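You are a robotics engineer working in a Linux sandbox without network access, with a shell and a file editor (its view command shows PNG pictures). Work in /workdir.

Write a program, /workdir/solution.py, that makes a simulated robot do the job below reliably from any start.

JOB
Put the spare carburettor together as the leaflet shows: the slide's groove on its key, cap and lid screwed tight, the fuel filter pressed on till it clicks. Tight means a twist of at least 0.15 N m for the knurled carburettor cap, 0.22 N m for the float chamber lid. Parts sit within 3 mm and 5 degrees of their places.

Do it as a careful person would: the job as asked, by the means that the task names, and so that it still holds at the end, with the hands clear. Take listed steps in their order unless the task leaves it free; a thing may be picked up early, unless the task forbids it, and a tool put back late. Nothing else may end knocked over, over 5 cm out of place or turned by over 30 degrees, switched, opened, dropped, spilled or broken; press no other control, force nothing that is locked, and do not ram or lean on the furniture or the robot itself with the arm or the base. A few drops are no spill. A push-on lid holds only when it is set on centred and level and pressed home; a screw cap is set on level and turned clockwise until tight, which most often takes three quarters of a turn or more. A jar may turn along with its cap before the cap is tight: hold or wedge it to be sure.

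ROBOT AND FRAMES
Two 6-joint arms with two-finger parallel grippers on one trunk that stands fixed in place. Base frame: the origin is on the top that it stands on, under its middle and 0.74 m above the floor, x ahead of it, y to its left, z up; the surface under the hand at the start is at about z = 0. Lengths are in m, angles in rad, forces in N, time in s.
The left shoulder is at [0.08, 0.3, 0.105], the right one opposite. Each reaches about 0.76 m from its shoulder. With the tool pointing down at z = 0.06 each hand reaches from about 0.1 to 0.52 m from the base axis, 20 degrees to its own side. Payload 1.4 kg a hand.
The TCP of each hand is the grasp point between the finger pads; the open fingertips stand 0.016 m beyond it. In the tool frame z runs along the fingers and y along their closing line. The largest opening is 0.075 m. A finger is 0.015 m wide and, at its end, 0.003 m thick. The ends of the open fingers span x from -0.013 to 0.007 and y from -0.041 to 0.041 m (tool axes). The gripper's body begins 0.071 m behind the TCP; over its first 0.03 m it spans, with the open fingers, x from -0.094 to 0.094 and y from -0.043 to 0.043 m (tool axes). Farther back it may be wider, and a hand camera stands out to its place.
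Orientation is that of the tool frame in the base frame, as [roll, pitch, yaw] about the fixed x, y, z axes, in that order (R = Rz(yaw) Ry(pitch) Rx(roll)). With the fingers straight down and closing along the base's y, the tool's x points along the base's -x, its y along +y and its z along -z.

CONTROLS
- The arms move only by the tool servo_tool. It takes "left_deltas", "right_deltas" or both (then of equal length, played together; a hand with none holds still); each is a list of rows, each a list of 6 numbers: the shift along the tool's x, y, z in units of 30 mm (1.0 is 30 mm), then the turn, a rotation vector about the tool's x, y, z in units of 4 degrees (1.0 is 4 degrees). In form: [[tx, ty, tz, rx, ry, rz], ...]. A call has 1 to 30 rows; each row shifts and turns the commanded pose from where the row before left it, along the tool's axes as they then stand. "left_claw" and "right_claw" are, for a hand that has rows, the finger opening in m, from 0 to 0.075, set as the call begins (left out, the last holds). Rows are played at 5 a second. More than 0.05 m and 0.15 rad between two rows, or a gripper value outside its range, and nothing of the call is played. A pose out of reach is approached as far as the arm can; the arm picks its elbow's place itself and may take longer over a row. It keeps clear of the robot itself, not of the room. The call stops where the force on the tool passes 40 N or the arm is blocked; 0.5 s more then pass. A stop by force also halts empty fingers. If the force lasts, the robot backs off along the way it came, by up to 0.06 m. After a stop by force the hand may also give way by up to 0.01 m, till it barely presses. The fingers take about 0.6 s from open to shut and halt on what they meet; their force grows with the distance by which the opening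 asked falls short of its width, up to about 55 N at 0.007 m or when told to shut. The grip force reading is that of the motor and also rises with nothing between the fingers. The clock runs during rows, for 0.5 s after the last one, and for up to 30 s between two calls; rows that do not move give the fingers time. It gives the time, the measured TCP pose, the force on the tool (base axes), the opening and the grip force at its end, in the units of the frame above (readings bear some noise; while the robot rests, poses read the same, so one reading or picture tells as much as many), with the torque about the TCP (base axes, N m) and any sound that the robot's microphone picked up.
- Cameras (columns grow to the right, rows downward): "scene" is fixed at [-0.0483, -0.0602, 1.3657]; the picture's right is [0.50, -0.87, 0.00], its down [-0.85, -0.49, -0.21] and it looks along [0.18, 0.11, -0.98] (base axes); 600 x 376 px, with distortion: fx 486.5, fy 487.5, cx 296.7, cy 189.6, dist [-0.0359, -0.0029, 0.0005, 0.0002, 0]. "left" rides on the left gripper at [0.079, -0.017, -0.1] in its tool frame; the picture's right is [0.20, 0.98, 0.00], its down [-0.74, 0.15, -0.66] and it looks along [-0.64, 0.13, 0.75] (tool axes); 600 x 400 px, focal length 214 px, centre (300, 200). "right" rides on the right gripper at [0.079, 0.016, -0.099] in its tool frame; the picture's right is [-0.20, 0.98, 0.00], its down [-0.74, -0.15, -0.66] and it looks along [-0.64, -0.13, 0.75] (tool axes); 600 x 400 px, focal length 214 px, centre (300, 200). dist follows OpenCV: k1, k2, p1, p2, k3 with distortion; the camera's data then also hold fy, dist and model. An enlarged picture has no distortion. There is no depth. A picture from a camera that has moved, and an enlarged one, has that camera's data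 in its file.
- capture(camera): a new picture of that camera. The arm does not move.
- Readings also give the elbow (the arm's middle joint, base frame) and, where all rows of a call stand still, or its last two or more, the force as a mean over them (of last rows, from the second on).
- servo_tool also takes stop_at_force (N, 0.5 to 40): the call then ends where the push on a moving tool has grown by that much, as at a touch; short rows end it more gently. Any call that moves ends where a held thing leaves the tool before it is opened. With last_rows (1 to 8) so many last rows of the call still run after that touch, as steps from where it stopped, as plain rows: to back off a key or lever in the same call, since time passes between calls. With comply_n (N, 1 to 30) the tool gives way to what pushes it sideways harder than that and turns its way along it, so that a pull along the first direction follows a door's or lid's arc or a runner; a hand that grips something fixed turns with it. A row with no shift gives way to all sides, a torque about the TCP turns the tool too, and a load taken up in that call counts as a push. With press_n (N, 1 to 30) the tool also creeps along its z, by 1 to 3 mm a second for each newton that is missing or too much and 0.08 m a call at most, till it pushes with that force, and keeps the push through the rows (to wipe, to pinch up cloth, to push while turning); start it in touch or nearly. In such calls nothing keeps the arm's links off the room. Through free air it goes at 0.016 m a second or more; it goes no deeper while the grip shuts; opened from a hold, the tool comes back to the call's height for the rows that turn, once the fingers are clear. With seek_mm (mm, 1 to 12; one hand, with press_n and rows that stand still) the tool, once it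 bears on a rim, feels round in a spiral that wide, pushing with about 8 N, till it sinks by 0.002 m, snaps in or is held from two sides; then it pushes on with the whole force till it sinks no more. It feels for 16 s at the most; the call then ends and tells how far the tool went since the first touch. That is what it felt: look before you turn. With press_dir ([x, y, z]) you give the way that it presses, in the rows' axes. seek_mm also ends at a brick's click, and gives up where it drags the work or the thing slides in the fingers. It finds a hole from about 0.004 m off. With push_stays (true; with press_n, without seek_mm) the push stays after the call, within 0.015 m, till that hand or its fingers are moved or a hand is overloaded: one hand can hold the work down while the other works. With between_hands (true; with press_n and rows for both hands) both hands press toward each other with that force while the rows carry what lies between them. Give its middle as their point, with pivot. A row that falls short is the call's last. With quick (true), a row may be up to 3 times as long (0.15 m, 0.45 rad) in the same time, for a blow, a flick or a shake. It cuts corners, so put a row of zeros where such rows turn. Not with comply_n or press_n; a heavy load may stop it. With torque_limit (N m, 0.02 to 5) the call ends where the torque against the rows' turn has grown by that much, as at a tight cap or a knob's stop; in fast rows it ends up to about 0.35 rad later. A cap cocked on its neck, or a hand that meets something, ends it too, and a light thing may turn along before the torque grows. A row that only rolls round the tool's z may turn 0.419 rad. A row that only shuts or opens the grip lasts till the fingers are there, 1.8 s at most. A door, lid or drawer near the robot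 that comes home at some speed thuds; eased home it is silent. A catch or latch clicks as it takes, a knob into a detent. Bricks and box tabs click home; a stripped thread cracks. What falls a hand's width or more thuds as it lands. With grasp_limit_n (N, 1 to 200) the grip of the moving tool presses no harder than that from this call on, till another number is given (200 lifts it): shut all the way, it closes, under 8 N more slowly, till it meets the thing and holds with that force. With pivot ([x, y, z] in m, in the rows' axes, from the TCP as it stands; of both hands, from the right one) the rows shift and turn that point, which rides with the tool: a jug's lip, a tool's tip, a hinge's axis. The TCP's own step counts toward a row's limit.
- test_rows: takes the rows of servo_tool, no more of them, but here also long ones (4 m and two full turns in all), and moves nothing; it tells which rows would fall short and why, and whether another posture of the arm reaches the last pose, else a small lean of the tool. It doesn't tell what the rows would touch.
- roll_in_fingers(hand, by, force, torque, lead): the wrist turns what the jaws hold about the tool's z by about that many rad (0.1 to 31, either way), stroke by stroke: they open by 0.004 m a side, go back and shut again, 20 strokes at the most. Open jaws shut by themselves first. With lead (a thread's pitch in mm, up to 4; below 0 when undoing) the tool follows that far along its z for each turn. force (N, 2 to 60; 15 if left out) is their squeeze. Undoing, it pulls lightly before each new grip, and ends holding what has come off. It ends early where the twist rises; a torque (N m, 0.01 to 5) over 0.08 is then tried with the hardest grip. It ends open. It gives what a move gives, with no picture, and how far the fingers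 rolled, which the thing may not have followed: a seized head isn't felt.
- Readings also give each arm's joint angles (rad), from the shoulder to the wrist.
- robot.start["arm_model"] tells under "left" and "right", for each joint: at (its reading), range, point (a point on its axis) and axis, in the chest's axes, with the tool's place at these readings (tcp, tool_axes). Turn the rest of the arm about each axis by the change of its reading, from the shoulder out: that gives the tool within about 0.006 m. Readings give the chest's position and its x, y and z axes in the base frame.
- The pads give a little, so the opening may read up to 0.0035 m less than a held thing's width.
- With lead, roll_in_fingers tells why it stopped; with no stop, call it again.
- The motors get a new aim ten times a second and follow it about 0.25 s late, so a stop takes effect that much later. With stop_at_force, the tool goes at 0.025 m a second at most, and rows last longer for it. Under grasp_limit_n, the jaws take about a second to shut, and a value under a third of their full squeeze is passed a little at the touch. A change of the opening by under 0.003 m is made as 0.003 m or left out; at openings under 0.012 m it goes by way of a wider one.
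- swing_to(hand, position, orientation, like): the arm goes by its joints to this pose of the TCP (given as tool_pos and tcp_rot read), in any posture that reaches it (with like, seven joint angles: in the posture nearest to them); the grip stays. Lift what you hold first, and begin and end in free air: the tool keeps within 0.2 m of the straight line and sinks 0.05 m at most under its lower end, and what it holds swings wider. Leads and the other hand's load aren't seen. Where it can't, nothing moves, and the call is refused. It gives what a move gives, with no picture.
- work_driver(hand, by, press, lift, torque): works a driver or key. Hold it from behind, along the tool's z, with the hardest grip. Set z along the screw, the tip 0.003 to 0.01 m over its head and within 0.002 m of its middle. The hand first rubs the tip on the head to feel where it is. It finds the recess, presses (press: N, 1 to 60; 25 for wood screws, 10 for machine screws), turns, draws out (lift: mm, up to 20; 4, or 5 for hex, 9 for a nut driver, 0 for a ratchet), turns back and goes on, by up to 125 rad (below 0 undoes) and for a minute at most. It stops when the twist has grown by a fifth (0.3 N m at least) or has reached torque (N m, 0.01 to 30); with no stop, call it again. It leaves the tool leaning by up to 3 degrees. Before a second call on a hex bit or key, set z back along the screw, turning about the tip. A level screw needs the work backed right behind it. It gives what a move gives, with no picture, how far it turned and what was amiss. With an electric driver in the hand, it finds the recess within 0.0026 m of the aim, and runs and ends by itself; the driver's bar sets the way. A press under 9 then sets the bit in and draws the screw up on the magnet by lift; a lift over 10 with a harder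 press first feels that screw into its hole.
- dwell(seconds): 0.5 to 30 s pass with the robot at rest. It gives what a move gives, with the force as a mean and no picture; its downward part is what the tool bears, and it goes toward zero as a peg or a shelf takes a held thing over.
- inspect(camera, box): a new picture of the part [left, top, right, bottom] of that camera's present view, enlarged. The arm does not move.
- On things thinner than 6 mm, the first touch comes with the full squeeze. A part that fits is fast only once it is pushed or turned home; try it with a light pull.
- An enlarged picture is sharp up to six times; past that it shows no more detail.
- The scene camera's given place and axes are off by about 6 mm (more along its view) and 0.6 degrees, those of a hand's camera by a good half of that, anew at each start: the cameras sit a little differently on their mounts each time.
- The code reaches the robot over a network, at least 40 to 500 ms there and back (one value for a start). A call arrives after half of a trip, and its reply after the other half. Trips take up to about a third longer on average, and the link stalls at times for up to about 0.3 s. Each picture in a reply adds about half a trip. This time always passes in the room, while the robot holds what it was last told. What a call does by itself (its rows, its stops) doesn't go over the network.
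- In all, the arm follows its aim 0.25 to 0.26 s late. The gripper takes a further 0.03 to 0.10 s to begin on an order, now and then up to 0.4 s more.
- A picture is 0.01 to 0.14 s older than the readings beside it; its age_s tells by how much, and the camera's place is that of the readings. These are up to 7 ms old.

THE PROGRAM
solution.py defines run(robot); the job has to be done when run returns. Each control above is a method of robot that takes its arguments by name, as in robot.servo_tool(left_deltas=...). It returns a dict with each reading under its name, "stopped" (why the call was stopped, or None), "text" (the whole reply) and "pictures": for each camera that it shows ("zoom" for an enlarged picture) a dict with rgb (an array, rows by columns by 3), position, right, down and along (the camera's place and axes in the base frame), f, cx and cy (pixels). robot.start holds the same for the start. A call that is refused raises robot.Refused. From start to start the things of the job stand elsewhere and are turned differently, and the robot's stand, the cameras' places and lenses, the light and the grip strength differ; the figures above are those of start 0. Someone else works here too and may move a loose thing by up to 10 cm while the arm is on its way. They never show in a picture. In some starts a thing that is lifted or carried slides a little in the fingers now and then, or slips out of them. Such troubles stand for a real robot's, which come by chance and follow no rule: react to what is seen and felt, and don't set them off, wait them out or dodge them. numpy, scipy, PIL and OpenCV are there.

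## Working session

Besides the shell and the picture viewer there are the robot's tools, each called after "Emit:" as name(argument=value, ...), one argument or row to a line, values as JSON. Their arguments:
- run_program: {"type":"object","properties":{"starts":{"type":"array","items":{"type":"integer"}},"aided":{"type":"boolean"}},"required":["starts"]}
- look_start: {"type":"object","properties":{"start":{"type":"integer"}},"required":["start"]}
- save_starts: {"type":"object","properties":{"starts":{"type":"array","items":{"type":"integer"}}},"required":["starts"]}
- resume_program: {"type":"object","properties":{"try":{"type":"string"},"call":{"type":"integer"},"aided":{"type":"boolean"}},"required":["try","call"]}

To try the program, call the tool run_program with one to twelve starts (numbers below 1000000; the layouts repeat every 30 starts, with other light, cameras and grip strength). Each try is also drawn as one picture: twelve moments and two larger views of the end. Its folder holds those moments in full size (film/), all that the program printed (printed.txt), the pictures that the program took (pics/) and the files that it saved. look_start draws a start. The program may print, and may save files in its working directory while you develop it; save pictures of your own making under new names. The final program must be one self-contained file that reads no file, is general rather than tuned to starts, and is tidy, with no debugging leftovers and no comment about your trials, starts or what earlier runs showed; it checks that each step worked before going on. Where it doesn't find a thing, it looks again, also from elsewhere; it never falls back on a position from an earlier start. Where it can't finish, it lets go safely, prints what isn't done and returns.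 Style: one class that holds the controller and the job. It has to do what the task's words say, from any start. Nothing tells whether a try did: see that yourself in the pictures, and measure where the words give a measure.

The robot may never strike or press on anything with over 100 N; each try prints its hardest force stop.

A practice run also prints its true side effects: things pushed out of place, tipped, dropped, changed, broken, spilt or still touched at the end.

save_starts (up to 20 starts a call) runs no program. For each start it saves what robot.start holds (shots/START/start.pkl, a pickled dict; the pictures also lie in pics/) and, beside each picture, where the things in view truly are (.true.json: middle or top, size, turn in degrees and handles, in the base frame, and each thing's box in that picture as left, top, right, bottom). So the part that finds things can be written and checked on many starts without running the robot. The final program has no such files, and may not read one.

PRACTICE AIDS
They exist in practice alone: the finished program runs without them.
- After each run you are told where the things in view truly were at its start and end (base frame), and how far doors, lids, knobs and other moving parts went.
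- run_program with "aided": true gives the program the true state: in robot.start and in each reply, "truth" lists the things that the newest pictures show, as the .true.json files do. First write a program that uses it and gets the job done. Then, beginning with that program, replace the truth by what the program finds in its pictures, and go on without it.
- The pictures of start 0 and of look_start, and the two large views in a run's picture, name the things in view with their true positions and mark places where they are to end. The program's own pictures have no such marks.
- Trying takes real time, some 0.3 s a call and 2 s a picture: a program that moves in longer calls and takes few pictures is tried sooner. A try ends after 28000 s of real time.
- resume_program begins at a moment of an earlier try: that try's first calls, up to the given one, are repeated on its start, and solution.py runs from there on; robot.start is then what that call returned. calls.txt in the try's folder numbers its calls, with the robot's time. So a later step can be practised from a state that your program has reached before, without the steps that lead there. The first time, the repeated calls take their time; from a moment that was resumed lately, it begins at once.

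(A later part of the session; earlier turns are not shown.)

```bash
cd /workdir; cat src/k_core.py
```

```text
class Assembler:
    """The controller of both arms, what they know of the table, and the job."""

    HANDS = {'left': 1, 'right': -1}

    def __init__(self, robot):
        self.robot, self.state = robot, robot.start
        self.arms = {}
        for hand in self.HANDS:
            arm = build_arm(robot.start['arm_model'][hand], robot.start['chest position'])
            picture = robot.start['pictures'][hand]
            camera = pose(1000 * np.array(picture['position']),
                          np.array([picture[k] for k in ('right', 'down', 'along')]).T)
            arm.update(mount=from_six(to_six(inv(self.reading(hand)) @ camera)),
                       aim=self.reading(hand), sightings=[], load=None)
            self.arms[hand] = arm
        self.body = None
        self.things = {'leaflet': (shift(385, 40), join((shift(0, -150), LEAFLET), (shift(0, 150), LEAFLET)))}

    # -------------------------------------------------------------- readings

    def reading(self, hand):
        return pose(1000 * np.array(self.state[hand + '_tool_pos']),
                    Rotation.from_euler('xyz', self.state[hand + '_tcp_rot']).as_matrix())

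    def angles(self, hand):
        return angles_of(self.arms[hand], self.reading(hand))

    def tool(self, hand):
        """Where the tool truly is, as far as the arm's errors are known."""
        return tool_at(self.arms[hand], self.angles(hand), self.arms[hand]['errors'])

    def gap(self, hand):
        return 1000 * self.state[hand + '_finger_gap']

    # -------------------------------------------------------------- moving

    def play(self, hand, way, wait=1, gap=None, **options):
        """Sends the tool through the poses, given as read; False if it didn't get through."""
        arm = self.arms[hand]
        way = np.concatenate([[arm['aim']], np.reshape(way, (-1, 4, 4))])
        way = np.concatenate([way] + [way[-1:]] * wait)
        rows = (to_six(inv(way[:-1]) @ way[1:]) / np.repeat([30, 4 * DEG], 3)).round(5).tolist()
        if gap is not None:
            options[hand + '_claw'] = float(np.clip(gap, 0, 75)) / 1000
        for first in range(0, len(rows), 30):
            self.state = self.robot.servo_tool(**{hand + '_deltas': rows[first:first + 30]}, **options)
            if self.state['stopped'] or 'out of reach' in self.state['text']:
                arm['aim'] = self.reading(hand)
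                return False
        arm['aim'] = way[-1]
        return True

    def follow(self, hand, way, **options):
        """Takes the tool through the true poses."""
        arm = self.arms[hand]
        return self.play(hand, tool_at(arm, solve(arm, way)), **options)

    def line(self, hand, goal, step=15.0, **options):
        """Takes the tool straight to the true pose, by that many mm a row."""
        self.arms[hand]['aim'] = self.reading(hand)
        here = self.tool(hand)
        move = to_six(inv(here) @ goal)
        n = int(max(norm(move[:3]), 200 * norm(move[3:])) / step) + 1
        return self.follow(hand, between(here, goal, n), **options)

    def set_gap(self, hand, gap, **options):
        self.play(hand, [], wait=4, gap=gap, **options)

    def obstacles(self, hand, without=()):
        """All that this hand has to keep clear of, but the table and its own upper arm."""
        pieces = [item for name, item in self.things.items() if name not in without]
        pieces.append((shift(), shape(tubes=[(0, 45, 0, 1200)])))
        for other, arm in self.arms.items():
            pieces.append((shift(*arm['links'][0, :2]), shape(tubes=[(0, 55, 0, 140)])))
            if other != hand:
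                shoulder, elbow = self.upper_arm(other, self.angles(other))
                P = np.vstack([place(self.tool(other), gripper_points(self.gap(other))), shoulder, elbow])
                ways = unit(corners((-1, 0, 1), (-1, 0, 1), (-1, 0, 1)))
                pieces.append((shift(), shape(hulls=[P[(P @ ways.T).argmax(0)] + 25 * ways])))
        return join(*pieces)

    def upper_arm(self, hand, q):
        base, offset, upper = self.arms[hand]['links'][:3]
        shoulder = pose(base) @ turn(Z, q[..., 0]) @ pose(offset)
        return shoulder[..., :3, 3], (shoulder @ turn(Y, q[..., 1]) @ pose(upper))[..., :3, 3]

    def room(self, hand, q, points, solid, floor=0.0):
        """Clearance of these points of the tool at each set of joint angles."""
        arm = self.arms[hand]
        P = place(tool_at(arm, q, arm['errors']), points)
        shoulder, elbow = (joint[..., None, :] for joint in self.upper_arm(hand, q))
        along = np.clip(((P - shoulder) * (elbow - shoulder)).sum(-1) / arm['links'][2, 0] ** 2, 0, 1)
        own = norm(P - shoulder - along[..., None] * (elbow - shoulder), axis=-1).min(-1) - 38
        return np.minimum(np.minimum(own, P[..., 2].min(-1) - floor), clearance(solid, P))

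    def carried_points(self, hand):
        points, load = gripper_points(self.gap(hand)), self.arms[hand]['load']
        return points if load is None else np.vstack([points, place(load['grip'], load['points'])])

    def travel(self, hand, goal):
        """Goes to the joint angles through free air, high over whatever may stand on the table."""
        arm, start = self.arms[hand], self.angles(hand)
        points, solid = self.carried_points(hand), self.obstacles(hand)
        lifts = np.zeros((5, 6))
        lifts[:, 1:4] = (0, 0, 0), (-.15, 0, 0), (-.3, 0, 0), (-.5, .3, .1), (-.7, .3, .2)
        low, high = arm['limits'][:, 0] + 0.03, arm['limits'][:, 1] - 0.03
        ways = []
        for i, j in zip(*grid(range(5), range(5))):
            stops = [start] + [np.clip(q + lifts[k], low, high) for q, k in ((start, i), (goal, j)) if k]
            ways.append(np.vstack([np.linspace(a, b, int(norm((b - a) / (.05, .05, .06, .1, .1, .13))) + 2)[1:]
                                   for a, b in chain(stops + [goal])]))
        best, best_cost = None, np.inf
        for way in sorted(ways, key=len):
            if len(way) >= best_cost:
                break
            room = self.room(hand, way, points, solid)
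            height = place(tool_at(arm, way, arm['errors']), points)[..., 2].min(-1)
            cost = len(way) + (np.maximum(25 - room, 0) ** 2).sum() / 20 + np.maximum(65 - height, 0).sum() / 4
            if room.min() > min(3, room[0] - 0.5, room[-1] - 0.5) and cost < best_cost:
                best, best_cost = way, cost
        arm['aim'] = self.reading(hand)
        return best is not None and self.play(hand, tool_at(arm, best), wait=2)

    def park(self, hand):
        arm = self.arms[hand]
        side = self.HANDS[hand]
        goal = shift(*arm['links'][0, :2]) @ turn(Z, 0.3 * side) @ shift(250, 0, 200) @ turn(Y, -0.3) @ DOWN
        return self.travel(hand, solve(arm, goal))

    def feasible(self, hand, goals, gap, least, floor=0.0, without=(), slack=0.04):
        """Joint angles for the tool poses, and which of them can be taken with that clearance."""
        q = solve(self.arms[hand], goals)
        good = joint_room(self.arms[hand], q) > slack
        good[good] = self.room(hand, q[good], gripper_points(gap), self.obstacles(hand, without), floor) > least
        return q, good

    # -------------------------------------------------------------- seeing

    def view(self, hand, points=None, margin=0.0, box=None):
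        """A picture of the hand's camera, enlarged to the points if any are given."""
        arm = self.arms[hand]
        camera = self.tool(hand) @ arm['mount']
        if points is not None:
            whole = self.robot.start['pictures'][hand]
            uv = project(dict(camera=camera, f=whole['f'], centre=np.array([300, 200])), points)
            margin *= whole['f'] / norm(points.mean(0) - camera[:3, 3])
            half = np.clip(((np.ptp(uv, axis=0) / 2 + margin) / (3, 2)).max(), 17, 100)
            half = round(half) * np.array([3, 2])
            middle = np.clip(((uv.min(0) + uv.max(0)) / 2).round(), half, (600, 400) - half)
            box = np.r_[middle - half, middle + half]
        if box is None:
            picture = self.robot.capture(camera=hand)['pictures'][hand]
        else:
            picture = self.robot.inspect(camera=hand, box=[int(b) for b in box])['pictures']['zoom']
        return make_view(picture, camera, join((self.tool(hand), gripper_cover(self.gap(hand)))))

    def find_mount(self, hand):
        """Corrects the camera's place on the hand by the fingers' outlines at three openings."""
        arm = self.arms[hand]
        views, edges = [], []
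        for gap, box in ((74, (195, 135, 405, 275)), (35, (237, 140, 363, 224)), (6, (246, 140, 354, 212))):
            self.set_gap(hand, gap)
            views.append(dict(self.view(hand, box=box), camera=arm['mount'], cover=shape()))
            edges.append(finger_edges(self.gap(hand)))
        guesses = [shift(x * 0.75, y, x * 0.65) for x, y in zip(*grid((-5, 0, 5), (-4, 0, 4)))]
        fits = [fit_edges(views, edges, T, (2, 1.5, 1, .6, .4, .3), (4, 4, 4, .004, .004, .004)) for T in guesses]
        T, score = max(fits, key=lambda fit: fit[1])
        arm['mount'] = inv(T) @ arm['mount']
        return score

    def note_sighting(self, hand, seen, known):
        """Adds a sighting of a thing whose pose is known, and fits the arm's errors anew."""
        arm = self.arms[hand]
        seen = inv(self.tool(hand)) @ seen
        spread = np.repeat([0.3, 0.0014], 3) * max(1, norm(seen[:3, 3] - arm['mount'][:3, 3]) / 180) ** 2
        arm['sightings'].append((self.angles(hand), seen, known, spread))
        arm['errors'] = fit_errors(arm, arm['sightings'])

    def framed(self, hand, tools, points, border):
        """From which of the tool poses the camera has all the points in its picture."""
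        Q = place(inv(tools @ self.arms[hand]['mount']), points)
        uv = Q[..., :2] / np.maximum(Q[..., 2:], 1) * self.robot.start['pictures'][hand]['f']
        behind_fingers = uv[..., 1] > np.abs(uv[..., 0]) - 20 - border
        return ((np.abs(uv) < np.array([300, 200]) - border).all(-1) & ~behind_fingers).all(-1)

    def sight_body(self, hand, guess):
        """Finds the body by its colours, then by its edges; gives the best guess of its pose."""
        sightings = len(self.arms[hand]['sightings'])
        view = self.view(hand, place(guess, np.vstack([PLATE, (0, 30, 94)])), 10 if sightings > 2 else 40)
        starts, pixels = [guess] if sightings else [], plate_pixels(view, guess[:3, 3])
        if pixels is not None:
            rough = [guess]
            if self.body is None:
                middle, size, angle = cv2.minAreaRect(np.float32(ground(view, pixels, 9)[:, :2]))
                yaw = angle * DEG + PI / 2 * (size[0] > size[1])
                rough = [shift(*middle) @ turn(Z, yaw + half) for half in (0, PI)]
                guess = shift(*middle)
            starts += [fit_edges([mask_view(view, pixels)], PLATE_RIM, T, (30, 20, 12, 8, 5, 3, 2),
                                 (10, 10, 10, .02, .02, .1), 4)[0] for T in rough]
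        fits = [fit_edges([view], BODY, start, (3, 2.5, 2, 1.5, 1, 1, .6, .5, .4)) for start in starts]
        T, score = max(fits, key=lambda fit: fit[1], default=(guess, 0.0))
        self.debug('body', view, BODY, T, score, to_six(inv(guess) @ T) * [1, 1, 1, 57, 57, 57], np.array([f[1] for f in fits]))
        if score < 0.48:
            return guess
        if self.body is None:
            self.body = shift(*T[:2, 3]) @ turn(Z, np.arctan2(T[1, 0], T[0, 0]))
            self.things.update(body=(self.body, BODY), walls=(self.body, WALLS))
        self.note_sighting(hand, T @ shift(z=60), self.body @ shift(z=60))
        return self.body

    def calibrate(self, hand):
        """Learns the arm's errors by looking at the carburettor body from many postures."""
        arm = self.arms[hand]
        guess = shift(215, 25) if self.body is None else self.body
        yaw, lean, side, back, height = grid(np.arange(-180, 180, 15) * DEG, np.arange(-20, 31, 10) * DEG,
                                             np.array([-20, 0, 20]) * DEG, (0, 30, 60), (90, 130, 170))
        tried = np.zeros((0, 6))
        while len(arm['sightings']) < 9 and len(tried) < 18:
            bearing = np.arctan2(*(guess[:3, 3] - arm['links'][0])[1::-1])
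            goals = (shift(*guess[:2, 3], 40) @ turn(Z, bearing + yaw) @ turn(Y, -lean) @ turn(X, side)
                     @ shift(-back, 0, height) @ DOWN)
            fresh = len(arm['sightings']) < 3
            keep = self.framed(hand, goals, place(guess, np.vstack([PLATE, (0, 30, 75)])), 18 if fresh else 4)
            q, good = self.feasible(hand, goals[keep], 0, 25, 90 if self.body is not None else 125, slack=0.06)
            novelty = norm((q[:, None] - tried) * (1, 2, 2, 2, 1.5, 0.7), axis=2).min(1, initial=9)
            if not arm['sightings']:
                novelty = np.minimum(novelty, 0.5) + (height / 300 - np.abs(side) - 0.3 * np.abs(yaw))[keep]
            if not good.any():
                break
            tried = np.vstack([tried, q[np.where(good, novelty, -np.inf).argmax()]])
            if self.travel(hand, tried[-1]):
                guess = self.sight_body(hand, guess)
        if len(arm['sightings']) < 4:
            raise RuntimeError(f'the {hand} camera does not find the carburettor body')

    def look_at(self, hand, point, reach, floor, way=0.0):
        """Takes the camera to where it has the point before the fingers, about reach mm off.

        way: how far the view should come from the side rather than from the arm's base.
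        """
        yaw, lean, far = grid(np.arange(-180, 180, 15) * DEG, np.arange(-10, 46, 5) * DEG, (0.8, 1, 1.2))
        bearing = np.arctan2(*(point - self.arms[hand]['links'][0])[1::-1])
        goals = pose(point) @ turn(Z, bearing + yaw) @ turn(Y, -lean) @ shift(-5, 0, reach * far) @ DOWN
        q, good = self.feasible(hand, goals, self.gap(hand), 15, floor)
        cost = 0.3 * np.abs(wrap(yaw - way)) + np.abs(lean) + np.abs(far - 1)
        return any(self.travel(hand, q[k]) for k in np.flatnonzero(good)[np.argsort(cost[good])][:3])
```

```bash
cd /workdir; cat src/m_handle.py devtail.py x5.py mk.sh
```

```text
    # -------------------------------------------------------------- handling

    def settle(self, hand, goal, within=0.3, **options):
        """Goes straight to the true pose and makes up for what the soft joints leave over."""
        arm = self.arms[hand]
        if not self.line(hand, goal, wait=2, **options):
            return False
        want = arm['aim']
        for _ in range(3):
            miss = to_six(inv(self.reading(hand)) @ want)
            if norm(miss[:3]) < within or norm(miss[:3]) > 6:
                break
            self.play(hand, arm['aim'] @ from_six(miss), wait=2)
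        self.debug('settle', None, None, None, to_six(inv(self.reading(hand)) @ want) * [1, 1, 1, 57, 57, 57], to_six(inv(want) @ arm['aim']) * [1, 1, 1, 57, 57, 57])
        return True

    def grasp_of(self, name, yaw, lean, depth):
        """The tool's pose in the part's frame; depth is where the grip lies along the fingers."""
        return shift(z=PARTS[name]['hold']) @ turn(Z, yaw) @ turn(Y, lean) @ DOWN @ shift(2, 0, -depth)

    def pick_room(self, hand, name, tools, gap):
        """For each of these grasps, how well it can be reached and left; below 0 it cannot."""
        arm, solid = self.arms[hand], self.obstacles(hand, (name,))
        merit = np.full(len(tools), 1.0)
        for before, after, gaps, least in ((shift(), shift(), (gap, PARTS[name]['width']), 1.2),
                                           (shift(), shift(z=-BACK), (gap,), 3),
                                           (shift(z=LIFT), shift(), (gap,), 3)):
            some = np.flatnonzero(merit > 0)
            q = solve(arm, before @ tools[some] @ after)
            merit[some] = np.minimum(merit[some], (joint_room(arm, q) - 0.05) / 0.3)
            q, some = q[merit[some] > 0], some[merit[some] > 0]
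            points = np.vstack([gripper_points(g) for g in gaps])
            room = self.room(hand, q, points, solid) - least
            merit[some] = np.minimum(merit[some], np.minimum(room, 0.5 + room / 8))
        return merit

    def put_room(self, hand, name, tools, rise, without=()):
        """For each of these tool poses of letting go, how well it can be reached and left."""
        arm, solid = self.arms[hand], self.obstacles(hand, (name, *without))
        points = gripper_points(PARTS[name]['width'] + 10)
        merit = np.full(len(tools), 1.0)
        for height, least in ((rise, 3), (0, 0.8)):
            some = np.flatnonzero(merit > 0)
            q = solve(arm, shift(z=height) @ tools[some])
            merit[some] = np.minimum(merit[some], (joint_room(arm, q) - 0.05) / 0.3)
            q, some = q[merit[some] > 0], some[merit[some] > 0]
            merit[some] = np.minimum(merit[some], self.room(hand, q, points, solid) - least)
        return merit

    def plan_move(self, name, goal, rise, keyed):
        """The best hand, grasp, opening and final part pose for taking the part to the goal."""
        T = self.things[name][0]
        yaws, leans, depths = np.arange(0, 360, 10) * DEG, np.arange(-70, 71, 5) * DEG, np.array([11, 13, 14.5])
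        yaw, lean, depth = grid(yaws, leans, depths)
        grasps = self.grasp_of(name, yaw, lean, depth)
        upright = -(T @ grasps)[:, 2, 2] > np.cos(50 * DEG)
        level = np.abs((T @ grasps)[:, 2, 1]) < max(0.1, np.sin(tilt_of(T)) * (tilt_of(T) < 1))
        best = (-np.inf, None)
        for hand in self.HANDS:
            puts = np.full(len(grasps), -1.0)
            some = np.isin(lean, lean[upright & level])
            puts[some] = self.put_room(hand, name, goal @ grasps[some], rise)
            puts = (np.where(puts > 0, puts, -np.inf)).reshape(len(yaws), -1)
            ends = np.broadcast_to(np.arange(len(yaws))[:, None] if keyed else puts.argmax(0), puts.shape).ravel()
            puts = np.broadcast_to(puts if keyed else puts.max(0), puts.shape).ravel()
            for margin in (16, 8):
                some = np.flatnonzero(upright & level & (puts > 0))
                gap = min(75, PARTS[name]['width'] + margin)
                picks = self.pick_room(hand, name, T @ grasps[some], gap)
                merit = (np.where(picks > 0, picks, -np.inf) + puts[some] - np.abs(lean[some]) * 2
                         - depth[some] / 10 + margin / 40)
                if merit.max(initial=-np.inf) > best[0]:
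                    k = some[merit.argmax()]
                    best = (merit.max(), (hand, grasps[k], gap, goal @ turn(Z, yaws[ends[k]] - yaw[k])))
                    note = (hand, np.degrees([yaw[k], lean[k], yaws[ends[k]]]), depth[k], gap, picks[merit.argmax()], puts[k])
        self.debug('plan', None, None, None, name, *(note if best[1] else ()))
        return best[1]

    def part_view(self, hand, name, T, margin):
        """An enlarged picture of the part, made ready for fitting its edges."""
        part = PARTS[name]
        view = self.view(hand, place(T, hull_points(part['shape'])), margin)
        if name == 'spring':
            red, blue = hues(view)
            middle = project(view, place(T, [(0, 0, 13)]))[0]
            found = [p for p in patches(blue - red > 0.35, 30) if norm(p.mean(0) - middle) < view['f'] / 8]
            if found:
                view = mask_view(view, np.vstack(found))
        return view

    def measure_lying(self, hand, name):
        """Measures where the part lies from close by; gives the score of the fit."""
        T, thing = self.things[name]
        view = self.part_view(hand, name, T, 14)
        if name == 'needle':
            thing = join((shift(), thing), (shift(), BLOCK))
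        loose = 0.02 if tilt_of(T) < 0.05 else 0.08
        fits = [fit_edges([view], thing, start, (1.2, 1, .7, .5, .4, .3), (4, 4, 1, loose, loose, .3), 0.6)
                for start in slide_about(view, thing, T[None], 10)]
        T, score = max(fits, key=lambda fit: fit[1], default=(T, 0.0))
        if name == 'slide' and tilt_of(T) < 0.3:
            T = slide_about(view, GROOVE, T @ turn(Z, np.arange(0, 360, 3) * DEG), 0.25, 0.2)[0]
            thing = join((shift(), thing), (shift(), GROOVE))
            T, score = fit_edges([view], thing, T, (.4, .3, .25), (4, 4, 1, loose, loose, .3), 0.6)
        self.debug('lying ' + name, view, thing, T, score, to_six(inv(self.things[name][0]) @ T) * [1, 1, 1, 57, 57, 57])
        self.things[name] = (T, PARTS[name]['shape'])
        return score

    def measure_held(self, hand, name):
        """Measures how the part sits in the fingers; gives the score of the fit."""
        load, thing = self.arms[hand]['load'], PARTS[name]['shape']
        view = self.part_view(hand, name, self.tool(hand) @ load['grip'], 8)
        if name == 'slide':
            thing = join((shift(), thing), (shift(), GROOVE))
        grip, score = fit_edges([seen_from(self.tool(hand), view)], thing, load['grip'], (1.5, 1.2, 1, .7, .5, .4, .3, .3),
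                                (1, .5, 1, .02, .08, .05), 0.6)
        self.debug('held ' + name, view, thing, self.tool(hand) @ grip, score, to_six(grip @ inv(load['grip']))[3:] * 57, (grip - load['grip'])[:3, 3], grip[:3, 3])
        load['grip'] = grip
        return score

    def measure_body(self, hand):
        """The body's pose as this hand sees it from where it is."""
        load = self.arms[hand]['load']
        view = self.view(hand, place(self.body, np.vstack([LABEL, place(CHAMBER, ring(26, 70)), place(TOWER, ring(18, 92))])), 5)
        if load is not None:
            view = behind(view, (self.tool(hand) @ load['grip'], PARTS[load['name']]['shape']))
        T, score = fit_edges([view], BODY, self.body, (2, 1.5, 1, 1, .6, .5, .4), (2, 2, 2, .01, .01, .01))
        self.debug('body', view, BODY, T, score, to_six(inv(self.body @ shift(z=80)) @ T @ shift(z=80)) * [1, 1, 1, 57, 57, 57])
        return T if score > 0.4 else self.body

    def pick(self, hand, name, grasp, gap):
        part = PARTS[name]
        self.set_gap(hand, gap, grasp_limit_n=200)
        self.travel(hand, solve(self.arms[hand], self.things[name][0] @ grasp @ shift(z=-BACK)))
        self.measure_lying(hand, name)
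        self.settle(hand, self.things[name][0] @ grasp @ shift(z=-14))
        self.measure_lying(hand, name)
        T = self.things[name][0]
        self.settle(hand, T @ grasp)
        grip = inv(self.tool(hand)) @ T
        self.play(hand, [], wait=8, gap=0, grasp_limit_n=part['squeeze'])
        self.debug('grip', None, None, None, self.gap(hand), self.state[hand + '_finger_force'])
        self.arms[hand]['load'] = dict(name=name, grip=grip, points=hull_points(part['shape']))
        del self.things[name]
        self.line(hand, shift(z=LIFT) @ self.tool(hand), 6, wait=2)
        self.debug('grip', None, None, None, self.gap(hand), self.state[hand + '_finger_force'])
        self.measure_held(hand, name)

    def align(self, hand, name, goal, heights):
        """Brings the held part over the goal, given in the body's frame; gives the body's pose."""
        load = self.arms[hand]['load']
        self.travel(hand, solve(self.arms[hand], self.body @ shift(z=heights[0]) @ goal @ inv(load['grip'])))
        for height in heights[1:]:
            body = self.measure_body(hand)
            self.measure_held(hand, name)
            self.settle(hand, body @ shift(z=height) @ goal @ inv(load['grip']), step=5)
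        return body


# ---- development only
import pickle, time as _time
np.set_printoptions(precision=2, suppress=True, linewidth=200)
LOG=[]
def pack(view):
    return dict(jpg=cv2.imencode('.png',(view['rgb']*255+.5).astype(np.uint8))[1],**{k:v for k,v in view.items() if k not in('rgb','soft')})
def _debug(self,tag,view=None,thing=None,T=None,*rest):
    print('%5.0f'%self.state['time_s'],tag,*['%.2f'%r if isinstance(r,float) else r for r in rest])
    if view is not None:
        LOG.append(dict(tag=tag,view=pack(view),thing=thing,T=T,rest=rest,t=self.state['time_s'],truth=dict(TRUTH),body=self.body,tools={h:self.tool(h) for h in self.arms},gaps={h:self.gap(h) for h in self.arms}))
Assembler.debug=_debug
TRUTH={}
def watch(robot):
    def wrapped(f,name):
        def g(**kw):
            r=f(**kw)
            for t in r.get('truth') or []: TRUTH[t['name']]=t
            if r.get('stopped') or 'out of reach' in r['text']: print('   !',name,r.get('stopped'),[l for l in r['text'].split('\n') if 'reach' in l])
            return r
        return g
    class R: pass
    w=R(); w.start=robot.start; w.Refused=robot.Refused
    for t in robot.start.get('truth') or []: TRUTH[t['name']]=t
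    for n in('servo_tool','capture','inspect','dwell','roll_in_fingers','test_rows','swing_to'): setattr(w,n,wrapped(getattr(robot,n),n))
    return w
def dump(a):
    pickle.dump(dict(log=LOG,arms=a.arms,body=a.body,truth=TRUTH,things=a.things,extra={k:v for k,v in a.__dict__.items() if k not in('robot','state','arms','body','things')}),open('log.pkl','wb'))
SHORT=dict(slide='throttle slide',needle='jet needle',spring='slide spring',cap='knurled carburettor cap',float='brass float',washer='red fibre washer',lid='float chamber lid',filter='fuel filter')
def restore(a,path):
    D=pickle.load(open(path,'rb')); a.body=D['body']; a.things=D['things']; a.__dict__.update(D['extra'])
    a.arms=D['arms']
    for h in a.arms: a.arms[h]['aim']=a.reading(h)
def true_pose(a,n):
    t=TRUTH[n]; c=np.array(TRUTH['spare carburettor']['centre'])*[1000,1000,0]
    return a.body@pose(np.array(t['centre'])*1000-c)@turn(Z,(t['yaw']+90)*DEG),t
def from_truth(a):
    flat=lambda T:shift(z=-T[2,3])@T
    a.things['leaflet']=(flat(true_pose(a,'carburettor leaflet')[0])@shift(-100),LEAFLET)
    for h,n in(('left','slide parts board'),('right','float parts board')): a.things[h+' board']=(flat(true_pose(a,n)[0]),BOARDS[h])
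    for k,n in SHORT.items():
        if n in TRUTH:
            T,t=true_pose(a,n)
            if t['tilt']>80: T=T@turn(Z,-PI/2)@turn(Y,PI/2)
            a.things[k]=(T@shift(z=-PARTS[k]['length']/2),PARTS[k]['shape'])
    if 'needle' not in a.things: a.things['needle']=(a.things['left board'][0]@NEEDLE_STAND,PARTS['needle']['shape'])
def tell(a,k):
    t=TRUTH.get(SHORT[k]); c=np.array(TRUTH['spare carburettor']['centre'])*[1000,1000,0]
    if t: print('   TRUE',k,np.array(t['centre'])*1000-c,'yaw',t['yaw'],'tilt',t['tilt'],t['foot_top_z'],{x:t[x] for x in t if x not in('name','centre','size','yaw','tilt','foot_top_z','box')})
def state(a,h,tag=''):
    s=a.state; print('   %s %.0f'%(tag,s['time_s']),h,'tool',place(inv(a.body),[a.tool(h)[:3,3]])[0],'lag',(a.arms[h]['aim']-a.reading(h))[:3,3],'F',s[h+'_force'],s.get(h+'_mean force'),'T',s[h+'_wrist_torque'],'gap %.1f'%a.gap(h),s[h+'_finger_force'],[l for l in s['text'].split('\n') if 'sound' in l or 'heard' in l])
def resumed(robot,run,s):
    st=pickle.load(open(f'/workdir/shots/{s}/start.pkl','rb')); w=watch(robot); now=w.start; w.start=st
    a=Assembler(w); a.state=now; p=f'/workdir/runs/{run:03d}_start{s}/log.pkl'; restore(a,p)
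    for k,v in pickle.load(open(p,'rb'))['truth'].items(): TRUTH.setdefault(k,v)
    return a
def drop_in(a,n,g,rise,heights,downs,keyed=False,release=True):
    h,grasp,gap,goal=a.plan_move(n,a.body@g,rise,keyed); goal=inv(a.body)@goal
    a.pick(h,n,grasp,gap); tell(a,n)
    body=a.align(h,n,goal,heights); tell(a,n)
    grip=a.arms[h]['load']['grip']
    for z in downs:
        a.follow(h,between(a.tool(h),body@shift(z=z)@goal@inv(grip),3),wait=2); state(a,h,'z%d'%z)
    a.measure_held(h,n); tell(a,n)
    if release:
        a.set_gap(h,PARTS[n]['width']+10); a.arms[h]['load']=None
        a.line(h,shift(z=25)@a.tool(h)); a.debug('after',a.view(h,place(a.body@g@shift(z=-g[2,3]),ring(22,90 if g[1,3]>0 else 70)),8)); tell(a,n)
    return h,body,goal
def turn_test(a,h,n,axis,z,total,step=20,press=1.0,limit=.25,squeeze=25):
    arm=a.arms[h]; done=0; W=PARTS[n]['width']
    def row(tag):
        lag=to_six(inv(a.reading(h))@arm['aim']); s=a.state
        print(tag,'z %.2f'%a.tool(h)[2,3],'yaw %.1f'%np.degrees(np.arctan2(a.tool(h)[1,0],a.tool(h)[0,0])),'lag',lag*[1,1,1,57,57,57],'F',s[h+'_force'],'T',s[h+'_wrist_torque'],'gap %.1f'%a.gap(h),s[h+'_finger_force'],(s['stopped'] or '')[:40],[l for l in s['text'].split('\n') if not l.startswith(('left','right','time','chest','stopped'))])
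    at=lambda yaw,dz=0:axis@shift(z=z+dz)@turn(Z,yaw)@DOWN@shift(1,0,-12)
    yaws=np.arange(-360,361,2)*DEG
    while done<total:
        a.set_gap(h,W+10); y0=np.arctan2(*(inv(axis)@a.tool(h)@DOWN)[1::-1,0])
        ok=joint_room(arm,solve(arm,at(y0+yaws)))>0.08; k=180; hi=k+np.argmin(ok[k:])-1; lo=k-np.argmin(ok[k::-1])+1
        top,end=y0+yaws[hi],y0+yaws[lo]
        a.follow(h,at(np.linspace(y0,top,int((top-y0)/.14)+3)),wait=2); a.settle(h,at(top))
        a.play(h,[],wait=8,gap=0,grasp_limit_n=squeeze); y=top
        while y-step*DEG>end and done<total:
            r=a.follow(h,at(y-np.arange(1,5)*step/4*DEG,-press),wait=2,torque_limit=limit); y-=step*DEG; done+=step
            if not r or done%120==0: row('%4d'%done)
            if not r:
                a.view(h,place(axis,ring(20,z)),5); tell(a,n)
                y=np.arctan2(*(inv(axis)@a.tool(h)@DOWN)[1::-1,0]); a.play(h,[],wait=4,gap=0,grasp_limit_n=200)
                for e in range(1,16):
                    a.follow(h,at(y-2*e*DEG)[None],wait=2); row('  +%d'%(2*e))
                    if e%3==0: a.view(h,place(axis,ring(20,z)),5); tell(a,n)
                return
        a.view(h,place(axis,ring(20,z)),5); tell(a,n)
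def ramp_test(a,h,n,axis,z,steps):
    at=lambda yaw,dz=0:axis@shift(z=z+dz)@turn(Z,yaw)@DOWN@shift(1,0,-12)
    y=y0=np.arctan2(*(inv(axis)@a.tool(h)@DOWN)[1::-1,0]); a.play(h,[],wait=6,gap=0,grasp_limit_n=200); tot=0
    for st in steps:
        k=int(st/5)+1; a.follow(h,at(y-np.arange(1,k+1)/k*st*DEG,-1),wait=2); y-=st*DEG; tot+=st
        lag=to_six(inv(a.reading(h))@a.arms[h]['aim']); s=a.state
        a.view(h,place(axis,ring(20,z)),5); t=TRUTH[SHORT[n]]
        print(tot,'lag %.1f'%(lag[5]*57.3),'Tz',s[h+'_wrist_torque'][2],'Fz',s[h+'_force'][2],'grip',s[h+'_finger_force'],'true',t['yaw'],t['foot_top_z'][0],t['tilt'],TRUTH['spare carburettor']['yaw'],s['stopped'] or '',[l for l in s['text'].split('\n') if not l.startswith(('left','right','time','chest','stopped'))])
def run(robot):
    a=resumed(robot,21,4)
    try:
        a.set_gap('right',62); a.arms['right']['load']=None; a.line('right',shift(z=20)@a.tool('right')); a.park('right')
        a.things['lid']=(a.body@CHAMBER@shift(z=66),PARTS['lid']['shape']); a.set_gap('left',64)
        g=a.body@CHAMBER@shift(z=72.5)@turn(Z,-1)@DOWN@shift(1,0,-12)
        a.travel('left',solve(a.arms['left'],shift(z=30)@g)); a.measure_lying('left','lid'); a.settle('left',g)
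        turn_test(a,'left','lid',a.body@CHAMBER,71.5,1500,step=30,press=1,squeeze=200,limit=.3)
    finally: dump(a)
#!/bin/bash
cd /workdir; cat src/*.py devtail.py $1 > solution.py; python3 -c "import ast;ast.parse(open('/workdir/solution.py').read())"
```

```bash
cd /workdir; ls runs/022_start4 runs/022_start4/film; head -60 runs/022_start4/printed.txt | cut -c1-260; cat sh.py; cat dv.py; cat off.py; cat t15.py
```

```text
runs/022_start4:
calls.txt
film
film.png
log.pkl
pics
printed.txt
solution.py

runs/022_start4/film:
00_612s.png
01_645s.png
02_681s.png
03_681s.png
04_721s.png
05_759s.png
06_803s.png
07_852s.png
08_897s.png
09_897s.png
10_948s.png
11_992s.png
  814 lying lid 0.66 [-0.49  0.97  1.82 -0.38 -0.26  0.05]
  820 settle [ 0.6   0.02  0.28  0.01  0.09 -0.1 ] [-0.86 -0.67  0.31 -0.07  0.09  0.04]
  828 settle [ 6.83 -1.67 -1.41  0.17  2.09 -0.46] [0. 0. 0. 0. 0. 0.]
 120 z 85.78 yaw 134.0 lag [-18.06  -3.52   1.24   0.33  -5.31   4.77] F [-8.2, 6.5, -0.8] T [0.33, -0.4, 0.11] gap 49.0 53.9  []
   TRUE lid [ 19. -26.  79.] yaw 57.0 tilt 0 [0.066, 0.092] {}
  857 settle [ 0.38  0.85 -0.09 -0.12  0.14  0.16] [-3.62  3.43  2.29 -1.04 -0.74  0.33]
 240 z 82.71 yaw -140.3 lag [-0.68 -1.47  0.31  0.14 -0.05  0.48] F [-3.8, 2.9, 0.0] T [0.02, -0.04, 0.08] gap 49.7 54.4  []
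 360 z 82.70 yaw 100.5 lag [ 0.89  2.    0.31 -0.1   0.32  1.23] F [-3.7, -1.0, -0.1] T [0.1, -0.65, 0.11] gap 49.3 54.8  []
   TRUE lid [ 19. -26.  78.] yaw -153.0 tilt 0 [0.065, 0.091] {}
  889 settle [-0.47  0.85 -0.12 -0.24 -0.09  0.11] [-1.05  2.6   1.04 -0.36 -0.11  0.2 ]
 480 z 82.78 yaw -140.5 lag [-0.9  -1.52  0.31  0.25 -0.3   0.15] F [-4.1, 3.8, 0.2] T [-0.49, -0.42, 0.11] gap 49.7 54.3  []
 600 z 82.86 yaw 100.7 lag [ 0.62  2.36  0.44 -0.2   0.2   1.38] F [-0.5, -3.7, 0.8] T [0.14, -0.37, 0.08] gap 49.7 53.7  []
   TRUE lid [ 19. -26.  78.] yaw -32.0 tilt 0 [0.065, 0.091] {}
  922 settle [-0.15  0.13  0.83  0.05  0.03 -0.01] [-0.97  2.92 -0.12 -0.94  0.33  0.  ]
 720 z 83.17 yaw -139.8 lag [-1.74 -1.58  0.7   0.49 -0.08  0.59] F [-1.0, 1.3, 1.3] T [0.09, 0.04, 0.05] gap 49.0 54.9  []
 840 z 82.98 yaw 100.8 lag [ 0.82  2.4   0.43 -0.32 -0.2   1.2 ] F [-0.4, -3.3, 2.5] T [0.09, -0.45, 0.1] gap 49.0 54.1  []
   TRUE lid [ 19. -26.  77.] yaw 87.0 tilt 0 [0.064, 0.09] {}
  954 settle [-0.15  0.3   0.    0.04 -0.17  0.13] [-0.35  2.73  0.65 -1.03 -0.4   0.26]
 960 z 83.47 yaw -139.7 lag [-1.11 -1.68  1.1   0.09 -0.13  0.43] F [-2.2, 5.0, -0.4] T [-0.57, -0.28, 0.08] gap 49.7 54.9  []
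1080 z 83.26 yaw 100.5 lag [ 2.08  3.11  0.95 -0.33  0.95  0.68] F [-1.8, 2.0, -1.0] T [-0.07, -0.25, 0.07] gap 49.3 54.8  []
   ! servo_tool stopped in row 3 (left hand): the torque grew by the amount asked; the commanded pose is now the measured one []
1140 z 83.15 yaw 59.7 lag [ 0. -0. -0. -0. -0.  0.] F [-0.9, 3.8, -0.1] T [-0.17, -0.08, -0.2] gap 49.0 52.6 stopped in row 3 (left hand): the torque []
   TRUE lid [ 19. -26.  76.] yaw -106.0 tilt 0 [0.063, 0.09] {}
  +2 z 83.19 yaw 59.8 lag [ 3.45  2.24 -0.34 -0.28  1.13  2.09] F [-4.4, 2.3, 0.2] T [0.14, 0.11, 0.13] gap 49.0 53.3  []
  +4 z 83.30 yaw 59.4 lag [ 3.68  2.43 -0.26 -0.14  1.54  3.77] F [1.2, -4.6, 4.1] T [0.17, 0.32, 0.51] gap 49.0 52.8  []
  +6 z 82.87 yaw 58.9 lag [ 4.53  3.09 -0.77 -0.14  1.57  5.19] F [-3.4, 2.0, -0.9] T [-0.42, -0.27, 0.61] gap 49.0 52.7  []
   TRUE lid [ 19. -26.  76.] yaw -107.0 tilt 0 [0.063, 0.09] {}
  +8 z 83.04 yaw 57.5 lag [ 4.12  2.81 -0.57  0.07  1.76  5.82] F [0.6, -4.0, 3.4] T [0.18, 0.23, 0.82] gap 49.0 52.4  []
  +10 z 83.11 yaw 56.2 lag [ 4.01  3.2  -0.52  0.03  1.62  6.49] F [-1.0, -2.5, 0.2] T [-0.29, -0.3, 0.87] gap 49.0 52.9  []
  +12 z 83.00 yaw 54.7 lag [ 3.8   3.08 -0.61  0.18  1.71  7.  ] F [-1.4, -4.2, 1.2] T [-0.06, -0.07, 0.96] gap 49.3 53.0  []
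   TRUE lid [ 19. -26.  76.] yaw -110.0 tilt 0 [0.063, 0.089] {}
  +14 z 82.99 yaw 52.8 lag [ 4.53  2.99 -0.66  0.26  1.83  7.12] F [-0.5, -5.0, 2.0] T [-0.17, -0.1, 1.02] gap 49.3 52.9  []
  +16 z 82.98 yaw 50.7 lag [ 3.91  2.91 -0.63  0.33  1.85  7.  ] F [-1.1, -4.8, 2.4] T [-0.21, -0.08, 0.96] gap 49.3 53.8  []
  +18 z 82.71 yaw 48.8 lag [ 4.12  2.98 -0.93  0.29  1.81  7.16] F [-0.6, -4.5, 3.9] T [-0.05, 0.1, 1.06] gap 49.3 54.3  []
   TRUE lid [ 19. -26.  76.] yaw -112.0 tilt 0 [0.063, 0.089] {}
  +20 z 82.76 yaw 46.6 lag [ 4.38  2.83 -0.86  0.44  2.07  6.89] F [0.5, -4.9, 4.0] T [-0.07, 0.15, 1.01] gap 49.7 55.1  []
  +22 z 82.65 yaw 44.1 lag [ 5.05  2.66 -1.02  0.41  2.3   6.44] F [0.0, -6.2, 5.4] T [0.13, 0.31, 0.99] gap 49.7 54.9  []
  +24 z 82.93 yaw 41.5 lag [ 6.21  2.93 -0.63  0.77  2.35  5.87] F [-0.4, -4.6, 4.0] T [-0.33, -0.08, 0.8] gap 49.7 55.0  []
   TRUE lid [ 19. -26.  76.] yaw -113.0 tilt 0 [0.063, 0.089] {}
  +26 z 82.79 yaw 39.4 lag [ 6.39  2.8  -0.87  0.59  2.51  5.75] F [-0.6, -4.0, 2.0] T [-0.24, -0.07, 0.78] gap 49.7 55.2  []
  +28 z 82.54 yaw 35.8 lag [ 8.15  2.6  -1.28  0.2   2.62  4.14] F [-2.2, 0.8, 1.6] T [-0.12, 0.16, 0.48] gap 49.3 53.7  []
  +30 z 82.50 yaw 34.4 lag [ 8.67  2.48 -1.4   0.15  2.56  4.7 ] F [-0.5, -5.0, 4.8] T [0.43, 0.5, 0.75] gap 49.3 52.7  []
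   TRUE lid [ 19. -26.  76.] yaw -113.0 tilt 0 [0.063, 0.089] {}
from dv import *
n=int(sys.argv[1]); s=None if len(sys.argv)<3 or sys.argv[2]=='-' else int(sys.argv[2]); L=load(n,s)['log']
sel=sys.argv[3] if len(sys.argv)>3 else ':'
if sel[0] in '-:0123456789[': L=eval('L[%s]'%sel) if ':' in sel else [L[i] for i in eval(sel+',')]
else: L=[e for e in L if any(k in e['tag'] for k in sel.split(','))]
if len(sys.argv)>4: L=eval('L[%s]'%sys.argv[4])
cols=min(len(L),4 if len(L)>6 else 3); show(L,cols=cols,scale=.62 if cols==4 else .8,r=.8); print(len(L))
# offline helpers
import pickle,glob,os,sys,json,time
for f in sorted(glob.glob('/workdir/src/[a-h]_*.py')): exec(compile(open(f).read(),f,'exec'))
np.set_printoptions(precision=2,suppress=True,linewidth=200)
def load(n,s=None,name='log.pkl'):
    f=glob.glob(f'/workdir/runs/{n:03d}_start{"*" if s is None else s}/{name}')[0]; return pickle.load(open(f,'rb'))
def cam_of(p): return from_six(to_six(pose(1000*np.array(p['position']),np.array([p['right'],p['down'],p['along']]).T)))
def read_of(r,h): return pose(1000*np.array(r[h+'_tool_pos']),Rotation.from_euler('xyz',r[h+'_tcp_rot']).as_matrix())
def tile(ims,out='/workdir/v/a.png',cols=3,scale=1):
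    ims=[(np.clip(i,0,1)*255).astype(np.uint8) if i.dtype!=np.uint8 else i for i in ims]
    ims=[np.dstack([i]*3) if i.ndim==2 else i for i in ims]
    if scale!=1: ims=[cv2.resize(i,None,fx=scale,fy=scale,interpolation=cv2.INTER_AREA if scale<1 else cv2.INTER_CUBIC) for i in ims]
    h=max(i.shape[0] for i in ims);w=max(i.shape[1] for i in ims);rows=-(-len(ims)//cols)
    M=np.zeros((h*rows,w*cols,3),np.uint8)
    for k,i in enumerate(ims): M[k//cols*h:k//cols*h+i.shape[0],k%cols*w:k%cols*w+i.shape[1]]=i
    cv2.imwrite(out,M[:,:,::-1])
def im8(view,gain=1): return (np.clip(view['rgb']*gain,0,1)*255).astype(np.uint8)
def dots(im,uv,col=(0,255,0),r=0):
    for u,v in uv:
        if abs(u)<1e4 and abs(v)<1e4:
            if r==0:
                if 0<=round(v)<im.shape[0] and 0<=round(u)<im.shape[1]: im[round(v),round(u)]=col
            else: cv2.circle(im,(int(round(u*8)),int(round(v*8))),int(r*8),col,-1,cv2.LINE_AA,3)
    return im
def draw(view,thing,T,im=None,col=(0,255,0),sp=1.0,r=0,gain=1):
    return dots(im8(view,gain) if im is None else im,edges_in(view,thing,T,sp)[1],col,r)
def text(im,s,y=14): cv2.putText(im,s,(3,y),0,0.5,(255,255,0),1,cv2.LINE_AA); return im
def bundle(g,free,obs,poses,sigmas,leeway=(20,20,20,.3,.3,.3),sp=1.0,gl=3.0,verbose=True):
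    """obs: (fn(g)->shape, view, pose index)"""
    g=dict(g); nf=len(free); n=nf+6*len(poses); start=[T.copy() for T in poses]; g0=np.array([g[f] for f in free])
    stiff=np.r_[np.full(nf,1/gl**2),np.tile(1/np.array(leeway,float)**2,len(poses))]
    from scipy.spatial import cKDTree
    for sg in sigmas:
        A=[];r=[];W=[]
        for fn,view,k in obs:
            T=poses[k]; m=fn(g); P,miss,ch,w=edge_terms(view,m,T,sg,sp)
            if len(P)==0: continue
            a=np.zeros((len(P),n)); eye=place(inv(T),[view['camera'][:3,3]])[0]
            for i,f in enumerate(free):
                m2=dict(fn({**g,f:g[f]+.02}),tubes=[],hulls=[]); Q,D=outline(m2,eye,sp); Q=place(T,Q); D=D@T[:3,:3].T
                j=cKDTree(Q).query(P)[1]; d=Q[j]-P; d-=D[j]*(d*D[j]).sum(1)[:,None]; d[norm(d,axis=1)>0.1]=0
                a[:,i]=(d*ch).sum(1)/.02
            a[:,nf+6*k:nf+6*k+6]=np.c_[ch,np.cross(P-T[:3,3],ch)]
            from scipy import sparse
            A.append(sparse.csr_matrix(a));r.append(miss);W.append(w)
        A=sparse.vstack(A).tocsr();r=np.concatenate(r);W=np.concatenate(W);d=np.zeros(n)
        gone=np.r_[np.array([g[f] for f in free])-g0,np.concatenate([np.r_[T[:3,3]-S[:3,3],to_six(T@inv(S))[3:]] for T,S in zip(poses,start)])]
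        for _ in range(6):
            w=W/(1+4*(r-A@d)**2); H=(A.T@A.multiply(w[:,None])).toarray()+np.diag(stiff); d=np.linalg.solve(H,A.T@(w*r)-stiff*gone)
        for i,f in enumerate(free): g[f]+=d[i]
        for k,T in enumerate(poses):
            e=d[nf+6*k:nf+6*k+6]; poses[k]=pose(T[:3,3]+e[:3],from_six(e)[:3,:3]@T[:3,:3])
    if verbose:
        sd=np.sqrt(np.diag(inv(H)))[:nf]; print('score %.2f'%w.mean(),' '.join('%s=%.2f(%.2f)'%(f,g[f],s) for f,s in zip(free,sd)))
    return g
def unpack(v):
    return make_view(dict(rgb=cv2.imdecode(v['jpg'],1),f=v['f'],cx=v['centre'][0]+.5,cy=v['centre'][1]+.5),v['camera'],v['cover'])
def show(L,cols=4,scale=.6,gain=1.2,out='/workdir/v/a.png',r=1):
    ims=[]
    for e in L:
        v=unpack(e['view']); im=draw(v,e['thing'],e['T'],gain=gain,r=r,sp=1.5) if e['thing'] is not None else im8(v,gain)
        im=cv2.resize(im,None,fx=scale,fy=scale,interpolation=cv2.INTER_AREA)
        ims.append(text(im,'%d %s %s'%(e['t'],e['tag'],' '.join('%.2f'%x for x in e['rest'] if isinstance(x,float)))))
    tile(ims,out,cols)
SHORT=dict(slide='throttle slide',needle='jet needle',spring='slide spring',cap='knurled carburettor cap',float='brass float',washer='red fibre washer',lid='float chamber lid',filter='fuel filter')
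def true_at(e,name):
    t=e['truth'][name]; c=np.array(e['truth']['spare carburettor']['centre'])*[1000,1000,0]
    return place(e['body'],[np.array(t['centre'])*1000-c])[0],t
def closeups(name,run=12):
    out=[]
    for f in sorted(glob.glob(f'/workdir/runs/{run:03d}_start*/log.pkl')):
        s=int(f.split('start')[1].split('/')[0])
        out+=[dict(e,s=s) for e in pickle.load(open(f,'rb'))['log'] if e['tag']==SHORT.get(name,name)]
    return out
# offline Assembler from a saved log
from dv import *
exec(compile(''.join(open(f).read() for f in sorted(glob.glob('/workdir/src/[i-z]_*.py'))),'k','exec'))
exec(open('/workdir/devtail.py').read())
class Fake:
    def __init__(s,n): s.start=pickle.load(open(f'/workdir/shots/{n}/start.pkl','rb'))
def offline(run,s):
    a=Assembler(Fake(s)); p=f'/workdir/runs/{run:03d}_start{s}/log.pkl'; restore(a,p); TRUTH.clear(); TRUTH.update(pickle.load(open(p,'rb'))['truth'])
    a.state=dict(a.state)
    for h,sg in a.HANDS.items():
        arm=a.arms[h]; T=tool_at(arm,solve(arm,shift(*arm['links'][0,:2])@turn(Z,0.3*sg)@shift(250,0,200)@turn(Y,-0.3)@DOWN))
        a.state[h+'_tool_pos']=T[:3,3]/1000; a.state[h+'_tcp_rot']=Rotation.from_matrix(T[:3,:3]).as_euler('xyz')
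    return a
from off import *
REL=dict(slide=(TOWER@shift(z=70),30,True),needle=(TOWER@shift(z=57),42,False),spring=(TOWER@shift(z=76),24,False),cap=(TOWER@shift(z=88),18,False),
 float=(CHAMBER@shift(z=46),32,False),washer=(CHAMBER@shift(z=67),14,False),lid=(CHAMBER@shift(z=66),18,False),filter=(CHAMBER@shift(z=80),20,False))
for run,s in((14,4),(14,5)):
    a=offline(run,s); print(s,a.body[:2,3])
    for n,(g,rise,keyed) in REL.items():
        t=time.time(); a.plan_move(n,a.body@g,rise,keyed); print('      %.1fs'%(time.time()-t))
```

View /workdir/runs/022_start4/film.png

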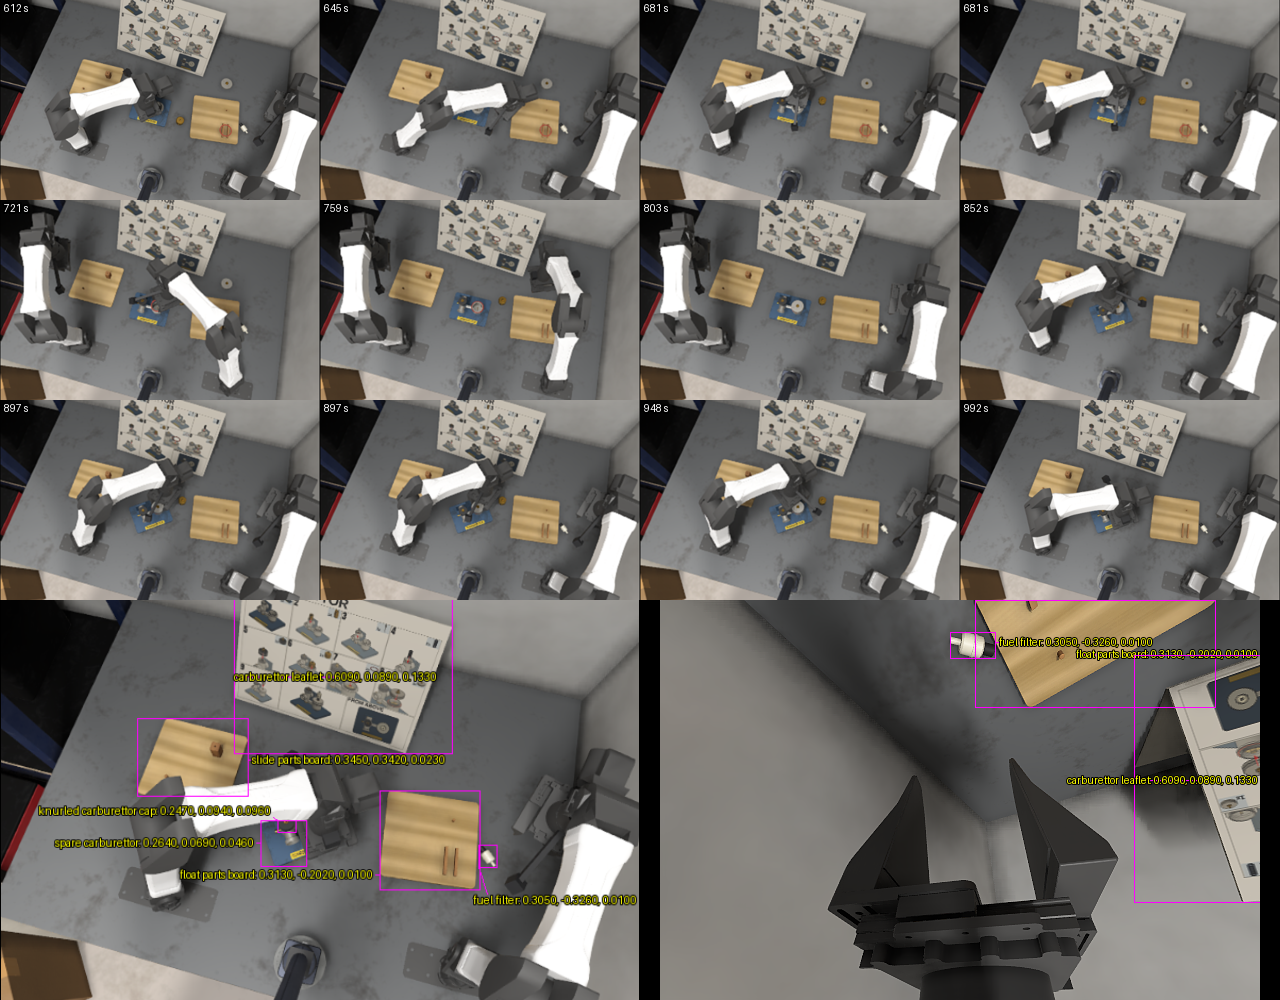

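```bash
cd /workdir; ls runs/022_start4/pics | head -50; sed -n 465,520p runs/022_start4/calls.txt | cut -c1-220
```

```text
527_zoom.json
527_zoom.png
536_zoom.json
536_zoom.png
552_zoom.json
552_zoom.png
569_zoom.json
569_zoom.png
587_zoom.json
587_zoom.png
604_zoom.json
604_zoom.png
621_zoom.json
621_zoom.png
626_zoom.json
626_zoom.png
630_zoom.json
630_zoom.png
634_zoom.json
634_zoom.png
638_zoom.json
638_zoom.png
642_zoom.json
642_zoom.png
465 789.8 s servo_tool
466 791.5 s servo_tool
467 793.1 s servo_tool
468 793.3 s inspect
469 795.0 s servo_tool
470 796.3 s servo_tool
471 802.9 s servo_tool
472 804.8 s servo_tool
473 806.6 s servo_tool
474 813.3 s servo_tool
475 814.5 s servo_tool
476 814.7 s inspect
477 816.3 s servo_tool
478 817.5 s servo_tool
479 818.8 s servo_tool
480 820.0 s servo_tool
481 821.5 s servo_tool
482 826.1 s servo_tool
483 827.6 s servo_tool
484 830.0 s servo_tool
485 831.9 s servo_tool
486 833.7 s servo_tool
487 835.6 s servo_tool
488 837.4 s servo_tool
489 839.3 s servo_tool
490 841.1 s servo_tool
491 843.0 s servo_tool
492 843.1 s inspect
493 844.9 s servo_tool
494 851.5 s servo_tool
495 853.0 s servo_tool
496 854.2 s servo_tool
497 855.5 s servo_tool
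498 856.7 s servo_tool
499 859.2 s servo_tool
500 861.4 s servo_tool
501 863.3 s servo_tool
502 865.1 s servo_tool
503 867.0 s servo_tool
504 868.8 s servo_tool
505 870.7 s servo_tool
506 872.5 s servo_tool
507 874.4 s servo_tool
508 874.5 s inspect
509 876.3 s servo_tool
510 882.9 s servo_tool
511 884.4 s servo_tool
512 885.6 s servo_tool
513 886.9 s servo_tool
514 888.1 s servo_tool
515 889.3 s servo_tool
516 891.8 s servo_tool
517 893.6 s servo_tool
518 895.5 s servo_tool
519 897.3 s servo_tool
520 899.2 s servo_tool
```

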